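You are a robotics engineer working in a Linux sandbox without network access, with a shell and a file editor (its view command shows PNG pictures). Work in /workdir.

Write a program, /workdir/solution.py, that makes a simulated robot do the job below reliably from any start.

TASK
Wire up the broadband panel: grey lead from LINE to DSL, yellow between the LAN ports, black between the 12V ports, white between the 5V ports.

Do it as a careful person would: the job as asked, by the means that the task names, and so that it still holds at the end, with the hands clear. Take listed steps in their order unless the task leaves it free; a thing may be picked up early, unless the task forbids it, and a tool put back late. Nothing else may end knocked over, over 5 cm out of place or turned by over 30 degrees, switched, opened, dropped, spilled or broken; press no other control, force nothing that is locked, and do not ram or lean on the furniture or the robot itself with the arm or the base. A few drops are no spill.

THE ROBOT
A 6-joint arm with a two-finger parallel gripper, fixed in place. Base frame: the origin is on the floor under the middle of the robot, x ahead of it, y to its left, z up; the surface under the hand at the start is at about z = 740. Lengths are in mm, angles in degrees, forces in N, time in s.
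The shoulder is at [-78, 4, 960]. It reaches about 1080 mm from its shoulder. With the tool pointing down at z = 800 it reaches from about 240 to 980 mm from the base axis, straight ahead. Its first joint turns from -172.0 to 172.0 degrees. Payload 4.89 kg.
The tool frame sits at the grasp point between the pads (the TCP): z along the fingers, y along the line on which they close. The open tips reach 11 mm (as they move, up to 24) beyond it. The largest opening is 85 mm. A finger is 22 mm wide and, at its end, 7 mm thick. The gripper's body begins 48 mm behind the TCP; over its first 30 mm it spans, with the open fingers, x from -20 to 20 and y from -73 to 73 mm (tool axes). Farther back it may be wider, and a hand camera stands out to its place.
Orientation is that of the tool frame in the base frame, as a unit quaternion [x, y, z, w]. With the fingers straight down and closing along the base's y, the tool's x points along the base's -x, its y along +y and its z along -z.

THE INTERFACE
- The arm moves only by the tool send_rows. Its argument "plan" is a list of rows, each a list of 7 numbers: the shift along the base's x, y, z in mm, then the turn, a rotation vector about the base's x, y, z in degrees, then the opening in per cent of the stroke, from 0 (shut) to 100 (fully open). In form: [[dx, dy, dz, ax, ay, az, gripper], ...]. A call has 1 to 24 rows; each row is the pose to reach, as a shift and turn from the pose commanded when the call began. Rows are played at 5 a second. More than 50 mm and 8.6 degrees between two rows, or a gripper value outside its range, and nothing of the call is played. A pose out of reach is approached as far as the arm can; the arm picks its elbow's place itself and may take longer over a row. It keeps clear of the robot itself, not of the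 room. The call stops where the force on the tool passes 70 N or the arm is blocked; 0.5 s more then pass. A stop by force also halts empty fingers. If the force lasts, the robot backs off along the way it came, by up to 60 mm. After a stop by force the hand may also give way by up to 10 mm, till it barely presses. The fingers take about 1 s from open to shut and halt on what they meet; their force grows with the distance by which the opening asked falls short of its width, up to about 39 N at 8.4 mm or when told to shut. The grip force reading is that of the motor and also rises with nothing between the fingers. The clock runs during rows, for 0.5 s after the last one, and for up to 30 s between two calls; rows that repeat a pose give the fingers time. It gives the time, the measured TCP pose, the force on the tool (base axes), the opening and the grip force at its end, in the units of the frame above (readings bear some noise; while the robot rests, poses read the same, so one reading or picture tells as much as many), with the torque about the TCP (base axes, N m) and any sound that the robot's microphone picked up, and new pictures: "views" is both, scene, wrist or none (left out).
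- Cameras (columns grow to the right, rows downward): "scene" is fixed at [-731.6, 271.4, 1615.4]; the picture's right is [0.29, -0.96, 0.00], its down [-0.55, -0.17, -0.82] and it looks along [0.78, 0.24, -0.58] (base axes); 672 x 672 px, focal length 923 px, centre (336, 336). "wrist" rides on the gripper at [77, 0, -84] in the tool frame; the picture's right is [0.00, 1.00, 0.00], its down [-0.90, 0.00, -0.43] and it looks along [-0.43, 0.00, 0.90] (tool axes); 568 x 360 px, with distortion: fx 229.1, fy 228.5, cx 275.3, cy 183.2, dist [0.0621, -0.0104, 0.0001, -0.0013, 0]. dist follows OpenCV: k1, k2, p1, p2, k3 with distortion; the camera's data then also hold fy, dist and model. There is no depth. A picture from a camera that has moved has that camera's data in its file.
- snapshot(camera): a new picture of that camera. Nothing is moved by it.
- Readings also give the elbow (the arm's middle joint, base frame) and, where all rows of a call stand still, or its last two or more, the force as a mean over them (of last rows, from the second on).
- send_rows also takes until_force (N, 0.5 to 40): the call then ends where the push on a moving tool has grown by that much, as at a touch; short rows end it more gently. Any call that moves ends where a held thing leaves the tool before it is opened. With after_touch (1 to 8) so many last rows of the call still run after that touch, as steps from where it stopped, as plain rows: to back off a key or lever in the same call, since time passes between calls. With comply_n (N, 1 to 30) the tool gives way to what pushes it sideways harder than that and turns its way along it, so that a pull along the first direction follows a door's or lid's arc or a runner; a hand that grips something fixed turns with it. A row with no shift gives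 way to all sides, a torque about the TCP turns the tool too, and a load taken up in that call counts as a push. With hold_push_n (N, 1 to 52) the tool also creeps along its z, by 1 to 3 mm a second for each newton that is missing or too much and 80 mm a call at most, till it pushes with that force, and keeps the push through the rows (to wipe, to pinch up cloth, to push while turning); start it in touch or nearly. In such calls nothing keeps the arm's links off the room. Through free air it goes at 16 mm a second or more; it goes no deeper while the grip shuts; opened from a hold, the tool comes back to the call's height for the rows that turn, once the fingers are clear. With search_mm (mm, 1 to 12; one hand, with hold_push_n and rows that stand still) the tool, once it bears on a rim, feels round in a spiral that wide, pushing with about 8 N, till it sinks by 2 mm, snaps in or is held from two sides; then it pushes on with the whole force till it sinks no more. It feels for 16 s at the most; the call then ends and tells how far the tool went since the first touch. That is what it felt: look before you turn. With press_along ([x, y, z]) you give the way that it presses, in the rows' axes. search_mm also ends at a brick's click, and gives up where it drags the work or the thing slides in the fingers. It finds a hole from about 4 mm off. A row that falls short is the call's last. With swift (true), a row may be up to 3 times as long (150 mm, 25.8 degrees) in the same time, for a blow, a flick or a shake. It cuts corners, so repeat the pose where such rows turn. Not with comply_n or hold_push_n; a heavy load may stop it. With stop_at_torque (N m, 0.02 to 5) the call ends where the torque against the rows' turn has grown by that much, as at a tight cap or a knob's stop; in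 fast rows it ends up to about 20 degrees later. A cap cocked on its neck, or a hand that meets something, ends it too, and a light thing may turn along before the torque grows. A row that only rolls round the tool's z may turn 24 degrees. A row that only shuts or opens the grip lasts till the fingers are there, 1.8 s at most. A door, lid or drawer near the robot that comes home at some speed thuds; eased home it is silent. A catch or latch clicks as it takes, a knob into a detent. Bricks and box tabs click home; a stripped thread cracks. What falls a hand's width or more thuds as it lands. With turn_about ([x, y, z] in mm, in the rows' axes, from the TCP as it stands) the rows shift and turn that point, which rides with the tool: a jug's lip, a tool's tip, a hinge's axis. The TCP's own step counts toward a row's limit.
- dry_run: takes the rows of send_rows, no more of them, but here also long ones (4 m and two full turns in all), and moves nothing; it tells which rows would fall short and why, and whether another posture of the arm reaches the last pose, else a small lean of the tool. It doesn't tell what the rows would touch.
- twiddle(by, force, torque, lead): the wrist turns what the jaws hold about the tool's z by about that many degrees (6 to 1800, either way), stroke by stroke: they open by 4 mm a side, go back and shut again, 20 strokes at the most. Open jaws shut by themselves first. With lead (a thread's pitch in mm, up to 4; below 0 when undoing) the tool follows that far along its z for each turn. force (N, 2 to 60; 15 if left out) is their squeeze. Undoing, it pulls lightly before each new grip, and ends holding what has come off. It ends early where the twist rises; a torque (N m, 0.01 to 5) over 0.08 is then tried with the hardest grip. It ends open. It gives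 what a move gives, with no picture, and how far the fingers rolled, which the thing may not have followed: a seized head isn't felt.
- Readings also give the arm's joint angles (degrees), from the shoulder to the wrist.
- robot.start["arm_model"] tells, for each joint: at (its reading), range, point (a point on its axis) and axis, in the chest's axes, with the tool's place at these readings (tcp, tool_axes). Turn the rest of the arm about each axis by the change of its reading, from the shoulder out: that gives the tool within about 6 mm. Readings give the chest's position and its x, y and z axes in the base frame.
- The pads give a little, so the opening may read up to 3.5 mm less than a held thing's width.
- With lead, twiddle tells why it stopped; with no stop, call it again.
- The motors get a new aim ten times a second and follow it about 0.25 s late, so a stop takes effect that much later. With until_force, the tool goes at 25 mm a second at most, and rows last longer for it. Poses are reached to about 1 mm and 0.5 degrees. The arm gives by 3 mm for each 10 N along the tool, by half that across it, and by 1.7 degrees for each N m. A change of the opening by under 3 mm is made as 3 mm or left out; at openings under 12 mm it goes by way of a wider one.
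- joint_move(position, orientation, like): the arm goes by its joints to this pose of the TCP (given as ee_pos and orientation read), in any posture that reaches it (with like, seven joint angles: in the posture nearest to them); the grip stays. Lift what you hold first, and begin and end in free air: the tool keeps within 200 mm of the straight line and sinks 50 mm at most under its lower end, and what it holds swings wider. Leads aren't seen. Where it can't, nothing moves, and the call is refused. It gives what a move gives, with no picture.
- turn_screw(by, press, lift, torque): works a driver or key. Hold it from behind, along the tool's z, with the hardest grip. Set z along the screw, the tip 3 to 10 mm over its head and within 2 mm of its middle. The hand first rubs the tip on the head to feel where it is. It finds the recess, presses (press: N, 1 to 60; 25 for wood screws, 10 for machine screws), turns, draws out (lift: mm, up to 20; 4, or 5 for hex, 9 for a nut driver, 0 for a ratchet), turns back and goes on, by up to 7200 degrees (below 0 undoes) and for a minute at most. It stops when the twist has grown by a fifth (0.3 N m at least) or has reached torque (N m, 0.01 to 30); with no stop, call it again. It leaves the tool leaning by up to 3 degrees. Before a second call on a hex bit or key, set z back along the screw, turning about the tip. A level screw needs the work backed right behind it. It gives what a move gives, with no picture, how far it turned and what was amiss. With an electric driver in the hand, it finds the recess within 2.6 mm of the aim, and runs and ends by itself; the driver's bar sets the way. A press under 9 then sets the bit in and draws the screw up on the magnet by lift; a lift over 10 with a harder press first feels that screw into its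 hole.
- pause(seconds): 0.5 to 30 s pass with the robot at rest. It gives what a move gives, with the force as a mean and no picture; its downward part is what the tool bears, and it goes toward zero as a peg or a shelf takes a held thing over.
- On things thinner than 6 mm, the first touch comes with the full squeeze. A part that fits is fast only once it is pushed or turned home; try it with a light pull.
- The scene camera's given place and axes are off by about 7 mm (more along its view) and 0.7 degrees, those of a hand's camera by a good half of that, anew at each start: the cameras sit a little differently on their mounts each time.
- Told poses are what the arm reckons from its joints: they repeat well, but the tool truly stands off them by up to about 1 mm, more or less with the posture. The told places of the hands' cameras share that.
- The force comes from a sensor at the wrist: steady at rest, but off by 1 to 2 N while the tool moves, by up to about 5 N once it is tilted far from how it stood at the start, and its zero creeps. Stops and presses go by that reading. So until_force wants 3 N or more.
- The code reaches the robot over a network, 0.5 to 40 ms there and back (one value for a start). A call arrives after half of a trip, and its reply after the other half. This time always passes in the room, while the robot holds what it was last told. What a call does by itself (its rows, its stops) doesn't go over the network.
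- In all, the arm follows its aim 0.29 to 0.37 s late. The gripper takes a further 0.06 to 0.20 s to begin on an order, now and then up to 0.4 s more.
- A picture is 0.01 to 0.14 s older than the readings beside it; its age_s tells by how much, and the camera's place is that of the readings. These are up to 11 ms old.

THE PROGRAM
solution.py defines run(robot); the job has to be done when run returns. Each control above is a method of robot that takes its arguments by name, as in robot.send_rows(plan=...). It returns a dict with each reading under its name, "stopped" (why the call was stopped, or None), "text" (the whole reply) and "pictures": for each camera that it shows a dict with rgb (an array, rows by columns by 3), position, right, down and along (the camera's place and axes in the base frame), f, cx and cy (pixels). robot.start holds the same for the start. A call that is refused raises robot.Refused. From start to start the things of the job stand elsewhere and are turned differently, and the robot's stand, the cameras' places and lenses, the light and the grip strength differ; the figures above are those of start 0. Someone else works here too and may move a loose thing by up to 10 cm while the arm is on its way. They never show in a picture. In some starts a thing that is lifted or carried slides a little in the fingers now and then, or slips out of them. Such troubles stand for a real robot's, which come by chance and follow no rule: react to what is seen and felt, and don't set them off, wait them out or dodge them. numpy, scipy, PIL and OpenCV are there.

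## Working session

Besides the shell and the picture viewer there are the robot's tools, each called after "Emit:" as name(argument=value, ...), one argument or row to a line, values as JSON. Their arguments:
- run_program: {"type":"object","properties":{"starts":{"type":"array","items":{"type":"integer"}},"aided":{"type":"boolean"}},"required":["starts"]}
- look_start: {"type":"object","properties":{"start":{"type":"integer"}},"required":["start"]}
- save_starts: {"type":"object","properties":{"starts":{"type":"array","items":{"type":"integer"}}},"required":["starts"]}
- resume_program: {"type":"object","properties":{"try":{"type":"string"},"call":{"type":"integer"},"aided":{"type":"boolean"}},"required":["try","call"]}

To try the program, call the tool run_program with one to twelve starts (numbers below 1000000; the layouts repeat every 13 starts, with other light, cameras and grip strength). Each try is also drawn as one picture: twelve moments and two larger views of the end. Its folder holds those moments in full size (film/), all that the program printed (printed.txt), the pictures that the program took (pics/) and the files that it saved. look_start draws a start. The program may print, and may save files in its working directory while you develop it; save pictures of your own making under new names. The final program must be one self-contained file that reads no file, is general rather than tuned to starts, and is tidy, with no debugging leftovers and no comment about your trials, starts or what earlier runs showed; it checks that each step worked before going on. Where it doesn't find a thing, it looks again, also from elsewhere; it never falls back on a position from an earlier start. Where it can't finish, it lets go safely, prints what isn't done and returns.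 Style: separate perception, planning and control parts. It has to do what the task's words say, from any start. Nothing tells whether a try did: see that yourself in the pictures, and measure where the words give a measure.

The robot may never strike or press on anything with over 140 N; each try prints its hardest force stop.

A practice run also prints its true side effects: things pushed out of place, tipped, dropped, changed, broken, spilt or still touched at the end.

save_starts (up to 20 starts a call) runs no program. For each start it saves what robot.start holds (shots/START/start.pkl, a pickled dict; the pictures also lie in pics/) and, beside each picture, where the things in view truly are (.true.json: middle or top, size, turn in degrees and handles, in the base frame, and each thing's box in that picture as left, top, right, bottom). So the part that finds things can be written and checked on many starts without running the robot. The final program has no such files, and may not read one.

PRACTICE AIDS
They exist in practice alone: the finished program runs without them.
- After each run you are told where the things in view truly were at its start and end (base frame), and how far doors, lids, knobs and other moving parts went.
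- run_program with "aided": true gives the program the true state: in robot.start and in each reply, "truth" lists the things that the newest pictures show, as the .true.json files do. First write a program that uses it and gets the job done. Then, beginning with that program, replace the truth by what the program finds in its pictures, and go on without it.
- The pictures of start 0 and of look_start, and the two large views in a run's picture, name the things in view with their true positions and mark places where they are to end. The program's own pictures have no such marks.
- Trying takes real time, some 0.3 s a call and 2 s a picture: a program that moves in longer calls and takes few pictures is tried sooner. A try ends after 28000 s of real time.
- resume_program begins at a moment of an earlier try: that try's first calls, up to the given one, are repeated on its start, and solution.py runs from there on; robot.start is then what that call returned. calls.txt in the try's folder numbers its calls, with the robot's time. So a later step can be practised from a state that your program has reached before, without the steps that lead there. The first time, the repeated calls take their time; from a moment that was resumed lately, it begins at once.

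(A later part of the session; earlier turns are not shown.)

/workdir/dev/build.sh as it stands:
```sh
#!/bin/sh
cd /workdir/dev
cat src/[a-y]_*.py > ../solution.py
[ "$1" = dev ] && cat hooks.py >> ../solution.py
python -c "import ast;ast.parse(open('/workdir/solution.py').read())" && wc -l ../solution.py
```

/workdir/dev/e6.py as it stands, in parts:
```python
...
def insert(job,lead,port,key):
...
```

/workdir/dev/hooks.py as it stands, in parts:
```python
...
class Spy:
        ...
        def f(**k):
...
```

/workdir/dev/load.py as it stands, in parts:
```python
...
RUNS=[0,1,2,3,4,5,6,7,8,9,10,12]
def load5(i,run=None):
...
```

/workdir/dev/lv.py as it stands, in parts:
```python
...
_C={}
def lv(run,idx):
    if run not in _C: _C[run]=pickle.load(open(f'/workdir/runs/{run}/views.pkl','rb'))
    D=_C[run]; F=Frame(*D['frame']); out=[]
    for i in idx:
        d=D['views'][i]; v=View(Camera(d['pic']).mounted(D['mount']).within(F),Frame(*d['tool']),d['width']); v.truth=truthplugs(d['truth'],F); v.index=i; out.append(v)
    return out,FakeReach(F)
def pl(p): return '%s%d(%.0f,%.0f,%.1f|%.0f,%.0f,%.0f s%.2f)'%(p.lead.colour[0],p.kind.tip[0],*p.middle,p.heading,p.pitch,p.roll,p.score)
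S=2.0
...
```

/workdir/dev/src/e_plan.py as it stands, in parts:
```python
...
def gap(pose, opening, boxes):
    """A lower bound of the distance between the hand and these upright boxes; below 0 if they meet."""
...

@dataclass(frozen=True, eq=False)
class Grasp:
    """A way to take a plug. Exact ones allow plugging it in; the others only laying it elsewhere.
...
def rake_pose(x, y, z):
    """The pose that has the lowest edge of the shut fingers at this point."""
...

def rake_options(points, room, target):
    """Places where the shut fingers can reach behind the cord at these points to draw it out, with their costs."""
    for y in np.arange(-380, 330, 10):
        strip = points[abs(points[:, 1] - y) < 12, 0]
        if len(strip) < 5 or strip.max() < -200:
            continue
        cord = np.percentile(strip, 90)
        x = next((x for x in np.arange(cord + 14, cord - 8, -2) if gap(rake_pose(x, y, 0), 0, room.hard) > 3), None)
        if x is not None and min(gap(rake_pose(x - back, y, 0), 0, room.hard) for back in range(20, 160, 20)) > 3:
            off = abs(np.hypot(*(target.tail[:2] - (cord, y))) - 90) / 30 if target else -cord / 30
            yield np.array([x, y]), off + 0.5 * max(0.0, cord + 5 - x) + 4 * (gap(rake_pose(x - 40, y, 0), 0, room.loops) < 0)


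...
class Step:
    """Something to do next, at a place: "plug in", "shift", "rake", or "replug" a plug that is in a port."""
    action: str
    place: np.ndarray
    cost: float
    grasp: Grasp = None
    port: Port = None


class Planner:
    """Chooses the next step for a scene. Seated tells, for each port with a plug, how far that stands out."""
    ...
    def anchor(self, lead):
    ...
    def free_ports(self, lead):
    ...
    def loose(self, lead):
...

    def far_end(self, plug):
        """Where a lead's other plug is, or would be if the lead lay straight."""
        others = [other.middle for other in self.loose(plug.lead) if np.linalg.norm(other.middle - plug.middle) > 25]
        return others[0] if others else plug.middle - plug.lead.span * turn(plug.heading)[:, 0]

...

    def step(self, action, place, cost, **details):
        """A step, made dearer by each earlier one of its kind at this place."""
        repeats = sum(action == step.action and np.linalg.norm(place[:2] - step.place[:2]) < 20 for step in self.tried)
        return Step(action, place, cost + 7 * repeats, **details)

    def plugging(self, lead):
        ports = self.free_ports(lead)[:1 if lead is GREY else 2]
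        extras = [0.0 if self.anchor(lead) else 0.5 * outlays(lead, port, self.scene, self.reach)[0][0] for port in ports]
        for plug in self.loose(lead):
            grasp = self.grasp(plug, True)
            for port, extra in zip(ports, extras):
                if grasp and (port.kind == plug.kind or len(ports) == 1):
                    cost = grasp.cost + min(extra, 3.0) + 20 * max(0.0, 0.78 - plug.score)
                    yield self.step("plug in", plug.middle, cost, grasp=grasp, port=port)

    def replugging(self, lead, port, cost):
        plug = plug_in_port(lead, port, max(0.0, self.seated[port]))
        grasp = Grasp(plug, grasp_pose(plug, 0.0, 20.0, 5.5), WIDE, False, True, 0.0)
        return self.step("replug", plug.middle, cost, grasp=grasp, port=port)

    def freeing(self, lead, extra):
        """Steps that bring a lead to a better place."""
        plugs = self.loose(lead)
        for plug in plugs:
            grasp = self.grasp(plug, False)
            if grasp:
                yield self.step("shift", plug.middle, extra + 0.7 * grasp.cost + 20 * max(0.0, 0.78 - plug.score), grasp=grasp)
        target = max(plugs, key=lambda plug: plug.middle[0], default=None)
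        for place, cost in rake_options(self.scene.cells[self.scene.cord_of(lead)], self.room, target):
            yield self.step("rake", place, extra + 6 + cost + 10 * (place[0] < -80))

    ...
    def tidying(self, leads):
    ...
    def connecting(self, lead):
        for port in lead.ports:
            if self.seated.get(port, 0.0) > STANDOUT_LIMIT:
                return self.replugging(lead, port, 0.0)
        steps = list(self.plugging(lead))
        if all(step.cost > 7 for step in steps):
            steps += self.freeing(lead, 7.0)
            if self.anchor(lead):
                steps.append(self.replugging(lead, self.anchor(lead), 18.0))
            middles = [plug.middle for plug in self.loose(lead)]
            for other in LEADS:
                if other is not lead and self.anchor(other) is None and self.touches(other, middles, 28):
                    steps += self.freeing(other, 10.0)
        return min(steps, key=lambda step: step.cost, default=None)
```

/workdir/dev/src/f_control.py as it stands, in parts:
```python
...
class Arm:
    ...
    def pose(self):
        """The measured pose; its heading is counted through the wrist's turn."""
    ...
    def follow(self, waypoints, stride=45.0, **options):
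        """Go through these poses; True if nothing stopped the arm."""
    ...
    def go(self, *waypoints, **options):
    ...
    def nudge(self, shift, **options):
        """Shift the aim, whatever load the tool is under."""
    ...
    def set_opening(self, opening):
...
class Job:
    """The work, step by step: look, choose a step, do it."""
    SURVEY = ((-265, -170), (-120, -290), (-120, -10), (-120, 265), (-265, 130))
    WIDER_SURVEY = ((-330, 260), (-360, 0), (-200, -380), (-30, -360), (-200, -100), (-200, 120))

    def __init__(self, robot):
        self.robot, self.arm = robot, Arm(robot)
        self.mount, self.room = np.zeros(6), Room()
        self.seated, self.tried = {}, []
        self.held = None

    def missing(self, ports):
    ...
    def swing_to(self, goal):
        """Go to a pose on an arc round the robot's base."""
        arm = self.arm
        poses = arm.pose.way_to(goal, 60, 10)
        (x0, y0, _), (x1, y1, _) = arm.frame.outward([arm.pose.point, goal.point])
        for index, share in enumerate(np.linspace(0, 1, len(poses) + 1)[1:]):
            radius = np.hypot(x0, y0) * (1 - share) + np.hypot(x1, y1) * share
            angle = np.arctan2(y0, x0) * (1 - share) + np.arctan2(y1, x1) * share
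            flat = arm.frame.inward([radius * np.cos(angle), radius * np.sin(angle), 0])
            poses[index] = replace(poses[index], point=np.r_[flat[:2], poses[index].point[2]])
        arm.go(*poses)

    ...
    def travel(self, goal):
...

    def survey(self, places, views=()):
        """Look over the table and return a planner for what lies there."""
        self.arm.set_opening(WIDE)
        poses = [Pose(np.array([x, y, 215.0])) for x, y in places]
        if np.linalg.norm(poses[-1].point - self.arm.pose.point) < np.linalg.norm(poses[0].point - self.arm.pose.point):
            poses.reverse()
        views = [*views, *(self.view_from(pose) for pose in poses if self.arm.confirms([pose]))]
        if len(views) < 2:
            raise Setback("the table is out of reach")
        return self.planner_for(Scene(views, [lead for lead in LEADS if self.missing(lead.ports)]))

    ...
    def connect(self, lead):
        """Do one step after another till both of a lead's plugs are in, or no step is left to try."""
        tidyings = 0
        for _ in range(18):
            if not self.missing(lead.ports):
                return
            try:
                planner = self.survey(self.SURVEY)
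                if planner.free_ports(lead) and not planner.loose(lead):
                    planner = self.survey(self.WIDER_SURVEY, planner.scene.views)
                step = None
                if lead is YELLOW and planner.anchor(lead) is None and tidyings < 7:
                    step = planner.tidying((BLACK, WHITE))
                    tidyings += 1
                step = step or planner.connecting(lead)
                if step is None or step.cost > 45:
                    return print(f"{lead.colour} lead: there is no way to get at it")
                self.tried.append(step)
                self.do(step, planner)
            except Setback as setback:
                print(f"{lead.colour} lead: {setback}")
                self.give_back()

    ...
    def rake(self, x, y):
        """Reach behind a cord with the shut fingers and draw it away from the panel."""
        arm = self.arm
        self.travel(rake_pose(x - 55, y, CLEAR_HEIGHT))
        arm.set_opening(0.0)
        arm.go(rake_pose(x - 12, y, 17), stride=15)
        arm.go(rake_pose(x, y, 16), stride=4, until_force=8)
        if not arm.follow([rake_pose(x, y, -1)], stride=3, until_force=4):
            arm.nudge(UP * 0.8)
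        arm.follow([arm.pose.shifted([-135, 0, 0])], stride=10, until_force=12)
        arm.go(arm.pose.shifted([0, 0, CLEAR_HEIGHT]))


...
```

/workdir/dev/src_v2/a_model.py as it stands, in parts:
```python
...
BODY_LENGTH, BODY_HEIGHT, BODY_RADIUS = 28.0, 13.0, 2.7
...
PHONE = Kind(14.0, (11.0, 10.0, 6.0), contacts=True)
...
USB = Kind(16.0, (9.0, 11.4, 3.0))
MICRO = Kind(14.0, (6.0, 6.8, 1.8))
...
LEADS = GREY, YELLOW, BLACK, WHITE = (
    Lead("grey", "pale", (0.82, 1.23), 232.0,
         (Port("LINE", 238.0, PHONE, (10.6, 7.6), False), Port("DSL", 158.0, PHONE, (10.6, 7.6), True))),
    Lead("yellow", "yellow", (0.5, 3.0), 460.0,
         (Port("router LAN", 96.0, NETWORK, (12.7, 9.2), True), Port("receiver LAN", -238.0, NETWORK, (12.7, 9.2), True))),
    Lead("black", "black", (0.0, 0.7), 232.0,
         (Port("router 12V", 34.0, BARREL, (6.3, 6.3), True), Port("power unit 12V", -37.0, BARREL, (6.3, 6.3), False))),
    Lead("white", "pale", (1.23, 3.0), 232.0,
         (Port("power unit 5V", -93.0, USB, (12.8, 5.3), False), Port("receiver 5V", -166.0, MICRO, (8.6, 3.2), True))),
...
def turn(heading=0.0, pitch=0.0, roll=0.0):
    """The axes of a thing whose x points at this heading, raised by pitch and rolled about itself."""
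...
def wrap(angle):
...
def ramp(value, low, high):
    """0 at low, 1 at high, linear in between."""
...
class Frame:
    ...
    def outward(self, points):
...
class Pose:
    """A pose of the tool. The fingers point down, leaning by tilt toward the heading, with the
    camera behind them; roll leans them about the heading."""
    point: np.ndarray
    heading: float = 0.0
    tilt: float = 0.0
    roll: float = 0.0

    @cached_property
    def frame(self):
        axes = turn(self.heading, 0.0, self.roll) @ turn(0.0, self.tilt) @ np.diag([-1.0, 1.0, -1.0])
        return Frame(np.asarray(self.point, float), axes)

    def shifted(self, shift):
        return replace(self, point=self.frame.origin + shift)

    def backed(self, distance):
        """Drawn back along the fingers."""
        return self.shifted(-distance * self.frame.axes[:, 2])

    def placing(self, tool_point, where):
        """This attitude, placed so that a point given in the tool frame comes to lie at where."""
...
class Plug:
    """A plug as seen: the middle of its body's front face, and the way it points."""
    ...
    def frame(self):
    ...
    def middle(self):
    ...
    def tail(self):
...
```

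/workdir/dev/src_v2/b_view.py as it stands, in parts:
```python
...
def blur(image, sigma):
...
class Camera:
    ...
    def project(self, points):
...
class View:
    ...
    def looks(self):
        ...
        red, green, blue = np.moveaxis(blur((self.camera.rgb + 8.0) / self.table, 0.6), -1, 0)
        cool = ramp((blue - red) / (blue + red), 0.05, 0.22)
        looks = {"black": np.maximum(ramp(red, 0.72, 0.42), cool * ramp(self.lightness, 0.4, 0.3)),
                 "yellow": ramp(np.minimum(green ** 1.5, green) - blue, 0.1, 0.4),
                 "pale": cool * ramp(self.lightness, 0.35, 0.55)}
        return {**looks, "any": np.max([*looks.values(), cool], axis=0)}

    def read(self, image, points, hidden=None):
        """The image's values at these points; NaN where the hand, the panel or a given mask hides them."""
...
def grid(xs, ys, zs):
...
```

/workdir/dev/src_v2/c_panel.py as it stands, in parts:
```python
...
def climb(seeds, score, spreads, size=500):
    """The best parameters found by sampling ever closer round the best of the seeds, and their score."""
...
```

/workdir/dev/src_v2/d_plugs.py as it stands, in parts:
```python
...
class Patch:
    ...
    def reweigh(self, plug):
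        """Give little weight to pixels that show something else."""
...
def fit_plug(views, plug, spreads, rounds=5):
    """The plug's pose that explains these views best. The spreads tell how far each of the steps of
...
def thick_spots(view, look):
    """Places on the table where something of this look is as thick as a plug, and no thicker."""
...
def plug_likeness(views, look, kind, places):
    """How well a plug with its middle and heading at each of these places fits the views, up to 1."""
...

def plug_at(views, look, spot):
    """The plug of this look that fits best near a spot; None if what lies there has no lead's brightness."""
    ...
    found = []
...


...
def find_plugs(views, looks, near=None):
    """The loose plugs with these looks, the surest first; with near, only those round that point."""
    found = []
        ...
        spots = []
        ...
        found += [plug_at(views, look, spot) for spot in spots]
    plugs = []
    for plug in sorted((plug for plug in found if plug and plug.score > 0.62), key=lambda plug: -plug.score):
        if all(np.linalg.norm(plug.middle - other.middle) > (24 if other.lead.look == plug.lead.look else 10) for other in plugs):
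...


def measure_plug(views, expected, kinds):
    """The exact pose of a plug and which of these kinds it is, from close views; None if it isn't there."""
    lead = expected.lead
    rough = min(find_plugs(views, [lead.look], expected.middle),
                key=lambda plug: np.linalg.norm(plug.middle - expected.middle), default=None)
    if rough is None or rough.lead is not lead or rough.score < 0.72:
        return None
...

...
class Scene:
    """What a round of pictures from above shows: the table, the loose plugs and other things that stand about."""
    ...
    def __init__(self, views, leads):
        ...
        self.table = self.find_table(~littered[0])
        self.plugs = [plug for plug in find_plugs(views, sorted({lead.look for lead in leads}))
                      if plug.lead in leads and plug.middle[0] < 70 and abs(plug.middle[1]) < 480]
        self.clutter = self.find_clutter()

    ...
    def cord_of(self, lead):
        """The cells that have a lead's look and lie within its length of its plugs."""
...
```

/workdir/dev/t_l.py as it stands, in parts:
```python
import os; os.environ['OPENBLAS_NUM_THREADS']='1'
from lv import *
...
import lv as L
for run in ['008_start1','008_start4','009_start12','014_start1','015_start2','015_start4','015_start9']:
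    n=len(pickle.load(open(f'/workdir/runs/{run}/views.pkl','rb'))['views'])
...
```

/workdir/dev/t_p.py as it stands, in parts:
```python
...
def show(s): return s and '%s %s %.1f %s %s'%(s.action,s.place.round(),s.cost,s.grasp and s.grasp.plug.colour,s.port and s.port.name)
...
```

```bash
cd /workdir/dev; cat > /tmp/a.py <<'EOF'
import pickle,numpy as np
np.set_printoptions(precision=2,suppress=True,linewidth=200)
rows=pickle.load(open('light.pkl','rb'))
F={'top':lambda r:r['top'],'red':lambda r:(r['rgb'][0]+8)/np.sqrt(r['med'][0]*r['loc'][0]),'red3':lambda r:(r['rgb'][0]+8)/(r['med'][0]**.7*r['loc'][0]**.3),'grn3':lambda r:(r['rgb'][1]+8)/(r['med'][1]**.7*r['loc'][1]**.3)}
for tag in dict.fromkeys(r['tag'].split(':')[0] for r in rows):
    print('%-12s'%tag,' | '.join(' '.join(str(np.percentile([f(r) for r in rows if r['tag'].split(':')[0]==tag and r['white']==w],[0,50,100])) for w in (0,1)) for f in (F['top'],F['red'],F['red3'])))
print([(r['tag'],r['pos'].round(),round(r['elev']),round(F['red'](r),2)) for r in rows if r['white'] and F['red'](r)<1.19])
print([(r['tag'],r['pos'].round(),round(r['elev']),round(F['red'](r),2)) for r in rows if not r['white'] and F['red'](r)>1.05])
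EOF
python /tmp/a.py
cat > t_k.py <<'EOF'
import os; os.environ['OPENBLAS_NUM_THREADS']='1'
from lv import *
import re, lv as L
for run in ['008_start1','008_start4','014_start1','015_start2','015_start4','015_start9']:
    log=open(f'/workdir/runs/{run}/'+('log.txt' if os.path.exists(f'/workdir/runs/{run}/log.txt') else 'printed.txt')).read()
    for m in re.finditer(r'close v\[(\d+), (\d+)\] ([gwN])',log):
        V,_=lv(run,[int(m[1]),int(m[2])]); c=V[1].camera
        t=min(V[1].truth,key=lambda t:np.linalg.norm(c.project(t.middle)-[275,150]))
        r=min(find_plugs(V,['pale'],t.middle),key=lambda p:np.linalg.norm(p.middle-t.middle))
        fits=[fit_plug(V,replace(r,kind=k),(5,5,5,15,15,10),7) for k in (PHONE,MICRO,USB)]
        e=np.array([sum(p.reweigh(f[0]) for p in f[1]) for f in fits])
        print(run,m[1],t.lead.colour,t.kind.tip[0],'rough',r.kind.tip[0],e.round(3),'OK' if (PHONE,MICRO,USB)[e.argmin()]==t.kind else 'WRONG')
    L._C.clear()
EOF
time python t_k.py
```

```text
5_0          [1.05 1.09 1.12] [1.38 1.42 1.45] | [0.88 0.89 0.92] [1.23 1.25 1.26] | [0.85 0.87 0.91] [1.16 1.17 1.21]
5_1          [1.08 1.08 1.12] [1.44 1.46 1.47] | [0.88 0.9  0.93] [1.22 1.24 1.24] | [0.88 0.88 0.92] [1.2  1.21 1.22]
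5_2          [1.05 1.1  1.17] [1.43 1.48 1.54] | [0.89 0.93 0.97] [1.3  1.31 1.33] | [0.86 0.9  0.94] [1.22 1.25 1.27]
5_3          [1.03 1.06 1.1 ] [1.43 1.48 1.49] | [0.86 0.89 0.91] [1.19 1.23 1.24] | [0.84 0.87 0.89] [1.17 1.21 1.22]
5_4          [1.09 1.12 1.19] [1.59 1.61 1.65] | [0.89 0.91 0.96] [1.27 1.3  1.47] | [0.87 0.89 0.94] [1.27 1.29 1.37]
5_5          [1.01 1.05 1.09] [1.37 1.44 1.52] | [0.88 0.94 1.05] [1.2  1.2  1.42] | [0.86 0.86 0.93] [1.14 1.19 1.29]
5_6          [1.01 1.07 1.11] [1.27 1.37 1.38] | [0.86 0.89 0.91] [1.1  1.16 1.19] | [0.84 0.87 0.9 ] [1.08 1.14 1.16]
5_7          [0.99 1.04 1.1 ] [1.39 1.48 1.53] | [0.88 0.93 0.94] [1.24 1.31 1.56] | [0.84 0.89 0.91] [1.19 1.27 1.36]
5_8          [1.08 1.11 1.13] [1.54 1.57 1.57] | [0.91 0.91 0.93] [1.29 1.31 1.32] | [0.88 0.89 0.91] [1.27 1.28 1.29]
5_9          [0.98 1.03 1.04] [1.45 1.48 1.5 ] | [0.83 0.87 0.88] [1.38 1.42 1.47] | [0.81 0.84 0.86] [1.26 1.29 1.32]
5_10         [1.05 1.08 1.09] [1.5  1.54 1.59] | [0.87 0.88 0.89] [1.27 1.29 1.31] | [0.85 0.86 0.88] [1.23 1.26 1.29]
5_12         [1.04 1.11 1.11] [1.5  1.53 1.59] | [0.88 0.92 1.03] [1.24 1.28 1.32] | [0.85 0.89 0.94] [1.22 1.26 1.31]
008_start1   [1.01 1.1  1.14] [1.4  1.48 1.61] | [0.84 0.91 0.93] [1.18 1.23 1.34] | [0.82 0.9  0.92] [1.17 1.22 1.32]
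008_start4   [1.04 1.14 1.35] [1.53 1.63 1.72] | [0.81 0.95 1.11] [1.24 1.33 1.49] | [0.81 0.93 1.11] [1.23 1.31 1.41]
009_start12  [1.06 1.2  1.25] [1.41 1.57 1.65] | [0.87 0.98 1.  ] [1.19 1.32 1.37] | [0.85 0.96 0.98] [1.17 1.29 1.35]
014_start1   [0.99 1.1  1.16] [1.43 1.49 1.58] | [0.85 0.91 0.94] [1.21 1.25 1.33] | [0.82 0.9  0.93] [1.19 1.23 1.31]
015_start2   [1.05 1.18 1.35] [1.23 1.53 1.64] | [0.88 0.97 1.09] [1.03 1.31 1.37] | [0.85 0.95 1.09] [0.99 1.26 1.32]
015_start4   [1.07 1.15 1.18] [1.51 1.63 1.73] | [0.89 0.93 0.96] [1.22 1.33 1.51] | [0.87 0.91 0.94] [1.21 1.31 1.43]
015_start9   [0.98 1.04 1.21] [1.4  1.48 1.77] | [0.83 0.87 0.98] [1.23 1.33 1.67] | [0.79 0.85 0.98] [1.2  1.26 1.48]
[('5_3', array([ -98., -257.,    6.]), 52, np.float32(1.19)), ('5_6', array([ -79., -251.,    6.]), 49, np.float32(1.1)), ('5_6', array([ -79., -251.,    6.]), 39, np.float32(1.14)), ('5_6', array([-103.,  -20.,    6.]), 44, np.float32(1.18)), ('008_start1:32', array([-202., -191.,    7.]), 39, np.float32(1.18)), ('008_start1:37', array([-202., -191.,    7.]), 39, np.float32(1.18)), ('008_start1:40', array([-202., -191.,    7.]), 39, np.float32(1.18)), ('008_start1:51', array([-136., -192.,    7.]), 37, np.float32(1.18)), ('015_start2:33', array([-24.,  15.,   7.]), 22, np.float32(1.03))]
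[('5_5', array([-10.,  65.,   6.]), 42, np.float32(1.05)), ('008_start4:45', array([-123.,  383.,  -36.]), 48, np.float32(1.11)), ('008_start4:56', array([-123.,  383.,  -36.]), 48, np.float32(1.07)), ('015_start2:20', array([-225.,  179.,    9.]), 51, np.float32(1.09))]
008_start1 5 grey 11.0 rough 11.0 [1.23 1.51 1.51] OK
008_start1 19 grey 11.0 rough 11.0 [2.03 2.21 2.45] OK
008_start1 26 white 9.0 rough 9.0 [1.55 1.54 1.23] OK
008_start1 73 white 9.0 rough 6.0 [1.4  1.38 1.04] OK
008_start1 80 white 6.0 rough 6.0 [1.52 1.53 1.99] WRONG
008_start1 87 white 6.0 rough 6.0 [1.6  1.54 1.93] OK
008_start1 94 white 6.0 rough 6.0 [1.57 1.51 1.93] OK
008_start1 101 white 6.0 rough 6.0 [1.59 1.5  1.91] OK
008_start1 108 white 6.0 rough 6.0 [1.59 1.55 1.91] OK
008_start1 115 white 6.0 rough 6.0 [1.54 1.5  1.73] OK
008_start1 122 white 6.0 rough 6.0 [1.58 1.52 1.95] OK
008_start1 129 white 6.0 rough 6.0 [1.56 1.5  1.94] OK
008_start1 136 white 6.0 rough 6.0 [1.55 1.5  1.76] OK
008_start1 143 white 6.0 rough 6.0 [1.62 1.55 1.82] OK
008_start1 150 white 6.0 rough 6.0 [1.56 1.48 1.91] OK
008_start1 157 white 6.0 rough 6.0 [1.58 1.51 1.9 ] OK
008_start1 164 white 6.0 rough 6.0 [1.55 1.51 1.7 ] OK
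008_start1 171 white 6.0 rough 6.0 [1.55 1.51 1.92] OK
008_start1 178 white 6.0 rough 6.0 [1.56 1.51 1.97] OK
008_start1 193 white 6.0 rough 6.0 [1.6  1.52 1.73] OK
008_start1 200 white 6.0 rough 6.0 [1.56 1.5  1.74] OK
008_start1 207 white 6.0 rough 6.0 [1.59 1.51 1.89] OK
008_start1 214 white 6.0 rough 6.0 [1.59 1.54 1.9 ] OK
008_start1 221 white 6.0 rough 6.0 [1.57 1.5  1.91] OK
008_start1 228 white 6.0 rough 6.0 [1.54 1.5  1.91] OK
008_start1 235 white 6.0 rough 6.0 [1.61 1.54 1.78] OK
008_start1 242 white 6.0 rough 6.0 [1.58 1.51 1.76] OK
008_start1 249 white 6.0 rough 6.0 [1.6  1.54 1.76] OK
008_start1 256 white 6.0 rough 6.0 [1.58 1.5  1.97] OK
008_start1 263 white 6.0 rough 6.0 [1.59 1.52 1.95] OK
008_start1 270 white 6.0 rough 6.0 [1.59 1.53 1.73] OK
008_start1 277 white 6.0 rough 6.0 [1.65 1.55 1.78] OK
008_start1 284 white 6.0 rough 6.0 [1.62 1.55 1.78] OK
008_start1 291 white 6.0 rough 6.0 [1.61 1.53 1.95] OK
008_start1 298 white 6.0 rough 6.0 [1.6  1.54 1.92] OK
008_start1 313 white 6.0 rough 6.0 [1.59 1.51 1.91] OK
008_start1 320 white 6.0 rough 6.0 [1.67 1.56 1.82] OK
008_start1 327 white 6.0 rough 6.0 [1.6  1.55 1.8 ] OK
008_start1 334 white 6.0 rough 6.0 [1.54 1.48 1.93] OK
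008_start1 341 white 6.0 rough 6.0 [1.57 1.51 1.74] OK
008_start1 348 white 6.0 rough 6.0 [1.54 1.52 1.9 ] OK
008_start1 355 white 6.0 rough 6.0 [1.56 1.49 1.76] OK
008_start1 362 white 6.0 rough 6.0 [1.58 1.51 1.73] OK
008_start1 369 white 6.0 rough 6.0 [1.56 1.52 1.71] OK
008_start1 376 white 6.0 rough 6.0 [1.53 1.47 1.92] OK
008_start1 383 white 6.0 rough 6.0 [1.57 1.5  1.89] OK
008_start1 390 white 6.0 rough 6.0 [1.59 1.54 1.81] OK
008_start1 397 white 6.0 rough 6.0 [1.59 1.54 1.9 ] OK
008_start1 404 white 6.0 rough 6.0 [1.53 1.48 1.7 ] OK
008_start1 411 white 6.0 rough 6.0 [1.59 1.5  1.76] OK
008_start1 418 white 6.0 rough 6.0 [1.53 1.48 1.84] OK
008_start4 5 grey 11.0 rough 11.0 [1.88 2.16 2.18] OK
008_start4 178 white 9.0 rough 6.0 [1.79 1.79 1.6 ] OK
008_start4 220 white 9.0 rough 6.0 [1.8  1.83 1.37] OK
008_start4 242 white 6.0 rough 6.0 [1.61 1.65 1.63] WRONG
008_start4 249 white 6.0 rough 6.0 [1.56 1.63 1.53] WRONG
008_start4 256 white 6.0 rough 6.0 [1.52 1.59 1.51] WRONG
008_start4 263 white 6.0 rough 6.0 [1.54 1.65 1.56] WRONG
008_start4 270 white 6.0 rough 6.0 [1.49 1.58 1.51] WRONG
008_start4 282 white 6.0 rough 6.0 [1.55 1.64 1.57] WRONG
008_start4 289 white 6.0 rough 6.0 [1.63 1.72 1.69] WRONG
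008_start4 301 white 6.0 rough 6.0 [1.59 1.69 1.73] WRONG
008_start4 308 white 6.0 rough 6.0 [1.6  1.69 1.72] WRONG
008_start4 315 white 6.0 rough 6.0 [1.59 1.7  1.7 ] WRONGTraceback (most recent call last):
  File "/workdir/dev/t_k.py", line 7, in <module>
    V,_=lv(run,[int(m[1]),int(m[2])]); c=V[1].camera
        ~~^^^^^^^^^^^^^^^^^^^^^^^^^^^
  File "/workdir/dev/lv.py", line 12, in lv
    d=D['views'][i]; v=View(Camera(d['pic']).mounted(D['mount']).within(F),Frame(*d['tool']),d['width']); v.truth=truthplugs(d['truth'],F); v.index=i; out.append(v)
                                   ~^^^^^^^
TypeError: 'NoneType' object is not subscriptable

real	1m18.621s
user	1m15.530s
sys	0m1.058s
```

```bash
cd /workdir/dev; python - <<'EOF'
def sub(p,*pairs):
    s=open(p).read()
    for a,b in pairs:
        assert s.count(a)==1,(p,a,s.count(a)); s=s.replace(a,b)
    open(p,'w').write(s)
sub('src/a_model.py',
 ('"pale", (0.82, 1.23)','"pale", (0.68, 1.13)'),('"yellow", (0.5, 3.0)','"yellow", (0.5, 2.0)'),('"black", (0.0, 0.7)','"black", (0.0, 0.62)'),('"pale", (1.23, 3.0)','"pale", (0.95, 2.0)'))
sub('src/b_view.py',
 ('''    @cached_property
    def lightness(self):
        """Each pixel's brightness over that of the table as a whole."""
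        local = self.table[..., 1]
        return blur((self.camera.rgb[..., 1] + 8.0) / (local ** 0.15 * np.median(local[self.clear]) ** 0.85), 0.6)
''','''    def brightness(self, channel, nearby):
        """Each pixel's value over the table's, for which the table nearby counts with this share."""
        local = self.table[..., channel]
        table = local ** nearby * np.median(local[self.clear]) ** (1 - nearby)
        return blur((self.camera.rgb[..., channel] + 8.0) / table, 0.6)

    @cached_property
    def lightness(self):
        return self.brightness(0, 0.3)
'''),
 ('''        cool = ramp((blue - red) / (blue + red), 0.05, 0.22)
''','''        cool, light = ramp((blue - red) / (blue + red), 0.05, 0.22), self.brightness(1, 0.15)
'''),('cool * ramp(self.lightness, 0.4, 0.3)','cool * ramp(light, 0.4, 0.3)'),('cool * ramp(self.lightness, 0.35, 0.55)','cool * ramp(light, 0.35, 0.55)'))
s=open('src/d_plugs.py').read()
old=s[s.index('def plug_at('):s.index('    plugs = []\n    for plug in sorted((plug for plug in found')]
new='''def plug_at(views, leads, spot):
    """The plug that fits best near a spot, of these leads of one look; None if it has the brightness of none."""
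    views = [view for view in views if np.isfinite(view.read(view.lightness, spot[None]))[0]]
    seeds = [(spot[0] + dx, spot[1] + dy, 7.0, heading)
             for dx in (-4, 0, 4) for dy in (-4, 0, 4) for heading in range(-180, 180, 15)]
    spreads = np.geomspace(3, 0.6, 5)[:, None] * [1, 1, 0.7 * (len(views) > 1), 3]
    found = []
    for lead, kind in ((lead, kind) for lead in leads for kind in lead.kinds):
        place, score = climb(seeds, lambda places: plug_likeness(views, lead.look, kind, places)
                             - np.interp(places[:, 2], (0, 6, 56), (0.6, 0, 0.2)), spreads, 120)
        found.append(Plug(lead, kind, place[:3] + turn(place[3])[:, 0] * BODY_LENGTH / 2, wrap(place[3]), score=score))
    light = plug_lightness(views, max(found, key=lambda plug: plug.score))
    margins = {lead: min(light - lead.lightness[0], lead.lightness[1] - light) for lead in leads}
    return max((plug for plug in found if margins[plug.lead] > 0), key=lambda plug: (margins[plug.lead], plug.score), default=None)


def plug_lightness(views, plug):
    """How light a plug's top is, where it doesn't glint."""
    top = plug.frame.outward(grid((-21, -14, -7), (-2, 2), BODY_HEIGHT / 2).reshape(-1, 3))
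    values = np.array([view.read(view.lightness, top) for view in views])
    return np.percentile(values[np.isfinite(values)], 40) if np.isfinite(values).any() else np.nan


def find_plugs(views, leads, near=None):
    """The loose plugs of these leads, the surest first; with near, only those round that point."""
    found = []
    for look in dict.fromkeys(lead.look for lead in leads):
        spots = []
        for spot in (spot for view in views for spot in thick_spots(view, look)):
            if all(np.linalg.norm(spot - other) > 10 for other in spots) and (near is None or np.linalg.norm(spot - near) < 35):
                spots.append(spot)
        found += [plug_at(views, [lead for lead in leads if lead.look == look], spot) for spot in spots]
'''
sub('src/d_plugs.py',(old,new),
 ('''    lead = expected.lead
    rough = min(find_plugs(views, [lead.look], expected.middle),''','''    rough = min(find_plugs(views, [expected.lead], expected.middle),'''),
 ('rough is None or rough.lead is not lead or rough.score','rough is None or rough.score'),
 ('''        self.plugs = [plug for plug in find_plugs(views, sorted({lead.look for lead in leads}))
                      if plug.lead in leads and plug.middle[0] < 70 and abs(plug.middle[1]) < 480]
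''','''        self.plugs = [plug for plug in find_plugs(views, leads) if plug.middle[0] < 85 and abs(plug.middle[1]) < 480]
'''))
s=open('src/e_plan.py').read()
old=s[s.index('def rake_options('):s.index('@dataclass(frozen=True, eq=False)\nclass Step')]
new='''def rake_options(points, plugs, room):
    """Places where the shut fingers can reach behind the cord at these points to draw it out, with their costs."""
    inmost = max(plugs, key=lambda plug: plug.middle[0], default=None)
    for y in np.arange(-380, 330, 6):
        strip = points[abs(points[:, 1] - y) < 10, 0]
        if len(strip) < 5 or strip.max() < -200:
            continue
        cord = np.percentile(strip, 90) + 9 * any(abs(plug.middle[1] - y) < 32 for plug in plugs)
        x = next((x for x in np.arange(cord + 14, cord - 5, -1.5) if gap(rake_pose(x, y, 0), 0, room.hard) > 2), None)
        if x is not None and min(gap(rake_pose(x - back, y, 0), 0, room.hard) for back in range(20, 160, 20)) > 3:
            off = abs(np.hypot(*(inmost.tail[:2] - (cord, y))) - 90) / 30 if inmost else -cord / 30
            yield np.array([x, y]), off + 0.5 * max(0.0, cord + 8 - x) + 4 * (gap(rake_pose(x - 40, y, 0), 0, room.loops) < 0)


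'''
sub('src/e_plan.py',(old,new),
 ('''        target = max(plugs, key=lambda plug: plug.middle[0], default=None)
        for place, cost in rake_options(self.scene.cells[self.scene.cord_of(lead)], self.room, target):''','''        for place, cost in rake_options(self.scene.cells[self.scene.cord_of(lead)], plugs, self.room):'''),
 ('cost + 7 * repeats','cost + 4.5 * repeats'),
 ('''    def far_end(self''','''    def overlooked(self):
        """The leads with a plug that is neither in a port nor was seen on the table."""
        return [lead for lead in LEADS if len(self.loose(lead)) < len(self.free_ports(lead))]

    def far_end(self'''),
 ('''        return min(steps, key=lambda step: step.cost, default=None)
''','''        return min(steps, key=lambda step: step.cost, default=None)

    def next_step(self, lead):
        """The next step toward connecting a lead, or None. The yellow one will hang in front of the
        black and the white one's ports, so these two leads are first brought out from there."""
        tidy = lead is YELLOW and self.anchor(lead) is None and sum(step.lead in (BLACK, WHITE) for step in self.tried) < 8
        return (self.tidying((BLACK, WHITE)) if tidy else None) or self.connecting(lead)
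'''),
 ('''    action: str
    place''','''    action: str
    lead: Lead
    place'''),
 ('''    def step(self, action, place, cost, **details):''','''    def step(self, action, lead, place, cost, **details):'''),
 ('return Step(action, place,','return Step(action, lead, place,'),
 ('self.step("plug in", plug','self.step("plug in", lead, plug'),('self.step("replug", plug','self.step("replug", lead, plug'),
 ('self.step("shift", plug','self.step("shift", lead, plug'),('self.step("rake", place','self.step("rake", lead, place'))
s=open('src/f_control.py').read()
old=s[s.index('        tidyings = 0\n'):s.index('                if step is None or step.cost > 45')]
new='''        for _ in range(18):
            if not self.missing(lead.ports):
                return
            try:
                leads = [other for other in LEADS if self.missing(other.ports)]
                planner = self.survey(self.SURVEY, leads)
                step = planner.next_step(lead)
                if planner.overlooked() and (step is None or step.cost > 7):
                    if not planner.loose(lead):
                        leads = [other for other in leads if other is lead or other.look != lead.look]
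                    planner = self.survey(self.WIDER_SURVEY, leads, planner.scene.views)
                    step = planner.next_step(lead)
'''
old2=s[s.index('        arm = self.arm\n        self.travel(rake_pose(x - 55'):s.index('        arm.follow([arm.pose.shifted([-135')]
new2='''        arm, pose = self.arm, rake_pose(x, y, 0.0)
        self.travel(pose.backed(110))
        arm.set_opening(0.0)
        arm.go(pose.backed(20), stride=15)
        if not arm.follow([pose.backed(-1)], stride=3, until_force=4):
            arm.nudge(-pose.frame.axes[:, 2])
'''
sub('src/f_control.py',(old,new),(old2,new2),
 ('def survey(self, places, views=()):','def survey(self, places, leads, views=()):'),
 ('Scene(views, [lead for lead in LEADS if self.missing(lead.ports)])','Scene(views, leads)'),
 ('((-330, 260), (-360, 0), (-200, -380), (-30, -360), (-200, -100), (-200, 120))','((-40, 300), (-330, 260), (-360, 0), (-200, 120), (-200, -100), (-200, -380), (-10, -350))'))
EOF
cat > /tmp/sub.py <<'EOF'
def sub(p,*pairs):
    s=open(p).read()
    for a,b in pairs:
        assert s.count(a)==1,(p,a,s.count(a)); s=s.replace(a,b)
    open(p,'w').write(s)
def between(p,a,b):
    s=open(p).read(); i=s.index(a); return s[i:s.index(b,i)]
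EOF
cp /tmp/sub.py /workdir/dev/sub.py
cat > t_f.py <<'EOF'
import os; os.environ['OPENBLAS_NUM_THREADS']='1'
from lv import *
import lv as L, re
def check(tag,V):
    P=find_plugs(V,LEADS); T=[t for t in {tuple(t.middle.round()):t for v in V for t in v.truth}.values() if t.middle[2]<30]; out=[]
    for t in T:
        p=min(P,key=lambda p:np.linalg.norm(p.middle-t.middle))
        ok=np.linalg.norm(p.middle-t.middle)<8 and p.lead is t.lead
        out.append('%s%.2f%s'%(t.lead.colour[0],plug_lightness(V,t),'' if ok else '!MISS%s'%t.middle.round()))
    print(tag,' '.join(sorted(out)),'false:',[pl(p) for p in P if min(np.linalg.norm(p.middle-t.middle) for t in T)>8 and abs(p.middle[1])<480])
for i in RUNS: check(i,[v for v in load5(i) if v.tag=='over'])
for run,ks in (('015_start2',(0,8,21,42,54)),('015_start9',(0,17,50)),('015_start4',(0,)),('009_start12',(0,7))):
    for k in ks: check(run+':%d'%k,lv(run,range(k,k+5))[0])
    L._C.clear()
EOF
python t_f.py
```

```text
0 b0.22 b0.75!MISS[ -87. -105.    6.] g0.85 g0.88 w1.16 w1.17 y1.13 y1.16 false: ['g11(-131,-366,7.0|129,0,0 s0.70)']
1 b0.18 b0.19 g0.88 g0.88 w1.20 w1.21 y1.18 y1.18 false: []
2 b0.17 b0.21 g0.88 g0.89 w1.20 w1.22 y1.26 y1.27 false: ['g11(-129,-371,7.0|-36,0,0 s0.67)']
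3 b0.20 b0.27 g0.86 g0.87 w1.18 w1.22 y1.18 y1.20 false: []
4 b0.19 b0.20 g0.89 g0.90 w1.27 w1.37 y1.27 y1.28 false: ['g11(-128,-371,7.0|-38,0,0 s0.63)']
5 b0.20 b0.24 g0.86 g0.89 w1.18!MISS[ -77. -346.    6.] w1.27 y1.21 y1.21 false: []
6 b0.19 b0.30!MISS[ -92. -141.    6.] g0.86 g0.86 w1.09 w1.15 y1.08 y1.16 false: []
7 b0.20 b0.21 g0.86 g0.88 w1.19 w1.29 y1.21 y1.22 false: []
8 b0.21 b0.24 g0.89 g0.89 w1.27 w1.28 y1.25 y1.25 false: ['g11(-178,-94,6.3|101,0,0 s0.64)', 'g11(-129,-371,6.8|-36,0,0 s0.63)']
9 b0.22 b0.25 g0.81 g0.85 w1.27 wnan!MISS[  47. -350.    6.] y1.12 y1.17 false: []
10 b0.21 b0.22 g0.85 g0.88 w1.25 w1.29!MISS[ -48. -353.    6.] y1.23 y1.29 false: []
12 b0.16 b0.17 g0.88 g0.91 w1.24 w1.31 y1.25 y1.26 false: []
015_start2:0 b0.17 b0.19 g0.89 g0.91 w1.24 w1.27 y1.26 y1.28 false: []
015_start2:8 b0.17 b0.18 g0.98 w1.23 w1.26 y1.26 y1.29 false: []
015_start2:21 b0.17 b0.18 g0.98 w1.24 w1.27 y1.26 y1.29 false: []
015_start2:42 b0.17 b0.18 w1.23 w1.25 y1.26 y1.28 false: []
015_start2:54 b0.17 b0.18 w1.18 w1.29 y1.26 y1.28 false: []
015_start9:0 b0.18 b0.21 g0.82 g0.84 w1.24!MISS[  48. -350.    6.] w1.25 y1.20 y1.21 false: []
015_start9:17 b0.16 b0.21 w1.24!MISS[  48. -350.    6.] w1.25 y1.21 y1.21 false: []
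015_start9:50 b0.25 b0.31 w1.23 w1.26!MISS[  48. -350.    6.] false: []
015_start4:0 b0.19 b0.20 g0.90 g0.92 w1.30 w1.39 y1.25 y1.30 false: []
009_start12:0 b0.13 b0.14 g0.87 g0.91 w1.26 w1.31 y1.23 y1.30 false: []
009_start12:7 b0.13 b0.15 g0.96 w1.26 w1.30 y1.24 y1.30 false: []
```

```bash
cd /workdir/dev; cat > /tmp/a.py <<'EOF'
import sys; sys.path.insert(0,'/workdir/dev')
from t_p import *
for run,k,lead in (('015_start2',54,BLACK),('009_start12',0,BLACK),('015_start9',24,WHITE)):
    V,R=lv(run,range(k,k+5)); S=Scene(V,LEADS[1:]); P=Planner(S,{p:0 for p in GREY.ports},R,[])
    pts=S.cells[S.cord_of(lead)]; t0=time.time()
    o=sorted(rake_options(pts,P.loose(lead),P.room),key=lambda o:o[1])
    print(run,[(a.round().tolist(),round(c,1),np.percentile(pts[abs(pts[:,1]-a[1])<10,0],[10,90]).round().tolist()) for a,c in o[:6]],round(time.time()-t0,1)); print(show(P.next_step(YELLOW)),[l.colour for l in P.overlooked()])
EOF
python /tmp/a.py; ./build.sh dev
```

```text
015_start2 [([-6.0, 4.0], np.float64(2.3), [-10.0, -10.0]), ([-6.0, -68.0], np.float64(4.6), [-13.0, -10.0]), ([-6.0, -62.0], np.float64(5.9), [-12.0, -7.0]), ([-6.0, -50.0], np.float64(7.0), [-7.0, -4.0]), ([-6.0, -56.0], np.float64(7.2), [-10.0, -4.0]), ([-6.0, 82.0], np.float64(7.4), [-13.0, -13.0])] 0.1
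rake [-6.  4.] 8.3 None None []
009_start12 [([-8.0, -104.0], np.float64(0.0), [-25.0, -22.0]), ([-8.0, -98.0], np.float64(0.2), [-25.0, -22.0]), ([-7.0, -110.0], np.float64(0.2), [-25.0, -21.0]), ([-8.0, -92.0], np.float64(0.4), [-25.0, -22.0]), ([-7.0, -116.0], np.float64(0.4), [-22.0, -18.0]), ([-7.0, -86.0], np.float64(0.6), [-23.0, -18.0])] 0.1
shift [-212. -112.    7.] 0.0 white None []
015_start9 [] 0.2
plug in [ -62. -287.    7.] 0.5 yellow router LAN ['white']
1800 ../solution.py
```

Emit:
run_program(
  starts=[2,9],
  aided=true,
)

```text
start 2: the program ran to its end; ended at 787 s after 590 calls; force stops 0; side effects: none; picture: runs/016_start2/film.png
truly, at the start (base frame, mm): grey lead middle [109.0, 661.0, 743.0]; grey lead plug middle [59.0, 766.0, 746.0], turned 29.0 degrees; grey lead plug middle [159.0, 555.0, 746.0], turned -156.0 degrees; yellow lead middle [218.0, 471.0, 742.0]; yellow lead plug middle [43.0, 623.0, 746.0], turned 47.0 degrees; yellow lead plug middle [391.0, 315.0, 746.0], turned -132.0 degrees; black lead middle [293.0, 693.0, 749.0]; black lead plug middle [212.0, 776.0, 746.0], turned 45.0 degrees; black lead plug middle [377.0, 613.0, 746.0], turned -135.0 degrees; white lead middle [325.0, 588.0, 743.0]; white lead plug middle [276.0, 692.0, 746.0], turned 26.0 degrees; white lead plug middle [378.0, 486.0, 746.0], turned -154.0 degrees; numbered head middle [523.0, 297.0, 849.0], turned -45.0 degrees; tamper guard middle [523.0, 297.0, 848.0], turned -45.0 degrees; corroded capsule middle [456.0, 350.0, 756.0], turned -45.0 degrees; scrap tray middle [614.0, 228.0, 751.0], turned -45.0 degrees
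truly, at the end (base frame, mm): grey lead middle [141.0, 789.0, 792.0]; grey lead plug middle [127.0, 858.0, 802.0], turned -45.0 degrees; grey lead plug middle [183.0, 801.0, 803.0], turned -45.0 degrees; yellow lead middle [291.0, 585.0, 771.0]; yellow lead plug middle [228.0, 758.0, 802.0], turned -45.0 degrees; yellow lead plug middle [464.0, 522.0, 802.0], turned -45.0 degrees; black lead middle [250.0, 643.0, 793.0]; black lead plug middle [270.0, 713.0, 802.0], turned -45.0 degrees; black lead plug middle [321.0, 663.0, 802.0], turned -45.0 degrees; white lead middle [342.0, 552.0, 792.0]; white lead plug middle [360.0, 623.0, 803.0], turned -45.0 degrees; white lead plug middle [411.0, 570.0, 802.0], turned -43.0 degrees
   seat t784 c589 [-1.4, -1.4, -1.3, -1.1, -1.2, -0.9, -0.5, 0.2]
All four leads are plugged in.
t786 c590 cpu 49

start 9: the program ran to its end; ended at 748 s after 566 calls; force stops 0; side effects: none; picture: runs/016_start9/film.png
truly, at the start (base frame, mm): grey lead middle [717.0, 435.0, 743.0]; grey lead plug middle [753.0, 546.0, 746.0], turned -17.0 degrees; grey lead plug middle [685.0, 323.0, 746.0], turned 163.0 degrees; yellow lead middle [687.0, 211.0, 742.0]; yellow lead plug middle [621.0, 434.0, 746.0], turned 16.0 degrees; yellow lead plug middle [749.0, -13.0, 746.0], turned -164.0 degrees; black lead middle [754.0, 325.0, 743.0]; black lead plug middle [786.0, 437.0, 746.0], turned -15.0 degrees; black lead plug middle [726.0, 213.0, 746.0], turned 165.0 degrees; white lead middle [827.0, 41.0, 743.0]; white lead plug middle [801.0, 153.0, 746.0], turned 14.0 degrees; white lead plug middle [856.0, -70.0, 746.0], turned -166.0 degrees
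truly, at the end (base frame, mm): grey lead middle [760.0, 460.0, 785.0]; grey lead plug middle [796.0, 437.0, 802.0], turned -90.0 degrees; grey lead plug middle [797.0, 517.0, 802.0], turned -90.0 degrees; yellow lead middle [719.0, 209.0, 770.0]; yellow lead plug middle [797.0, 41.0, 802.0], turned -90.0 degrees; yellow lead plug middle [797.0, 375.0, 802.0], turned -90.0 degrees; black lead middle [733.0, 278.0, 788.0]; black lead plug middle [796.0, 313.0, 802.0], turned -90.0 degrees; black lead plug middle [796.0, 242.0, 802.0], turned -90.0 degrees; white lead middle [734.0, 149.0, 788.0]; white lead plug middle [795.0, 186.0, 802.0], turned -90.0 degrees; white lead plug middle [794.0, 113.0, 804.0], turned -90.0 degrees
   seat t745 c565 [-1.2, -0.8, -1.0, -1.5, -1.0, -0.9, -0.0, -0.3]
All four leads are plugged in.
t747 c566 cpu 47
```

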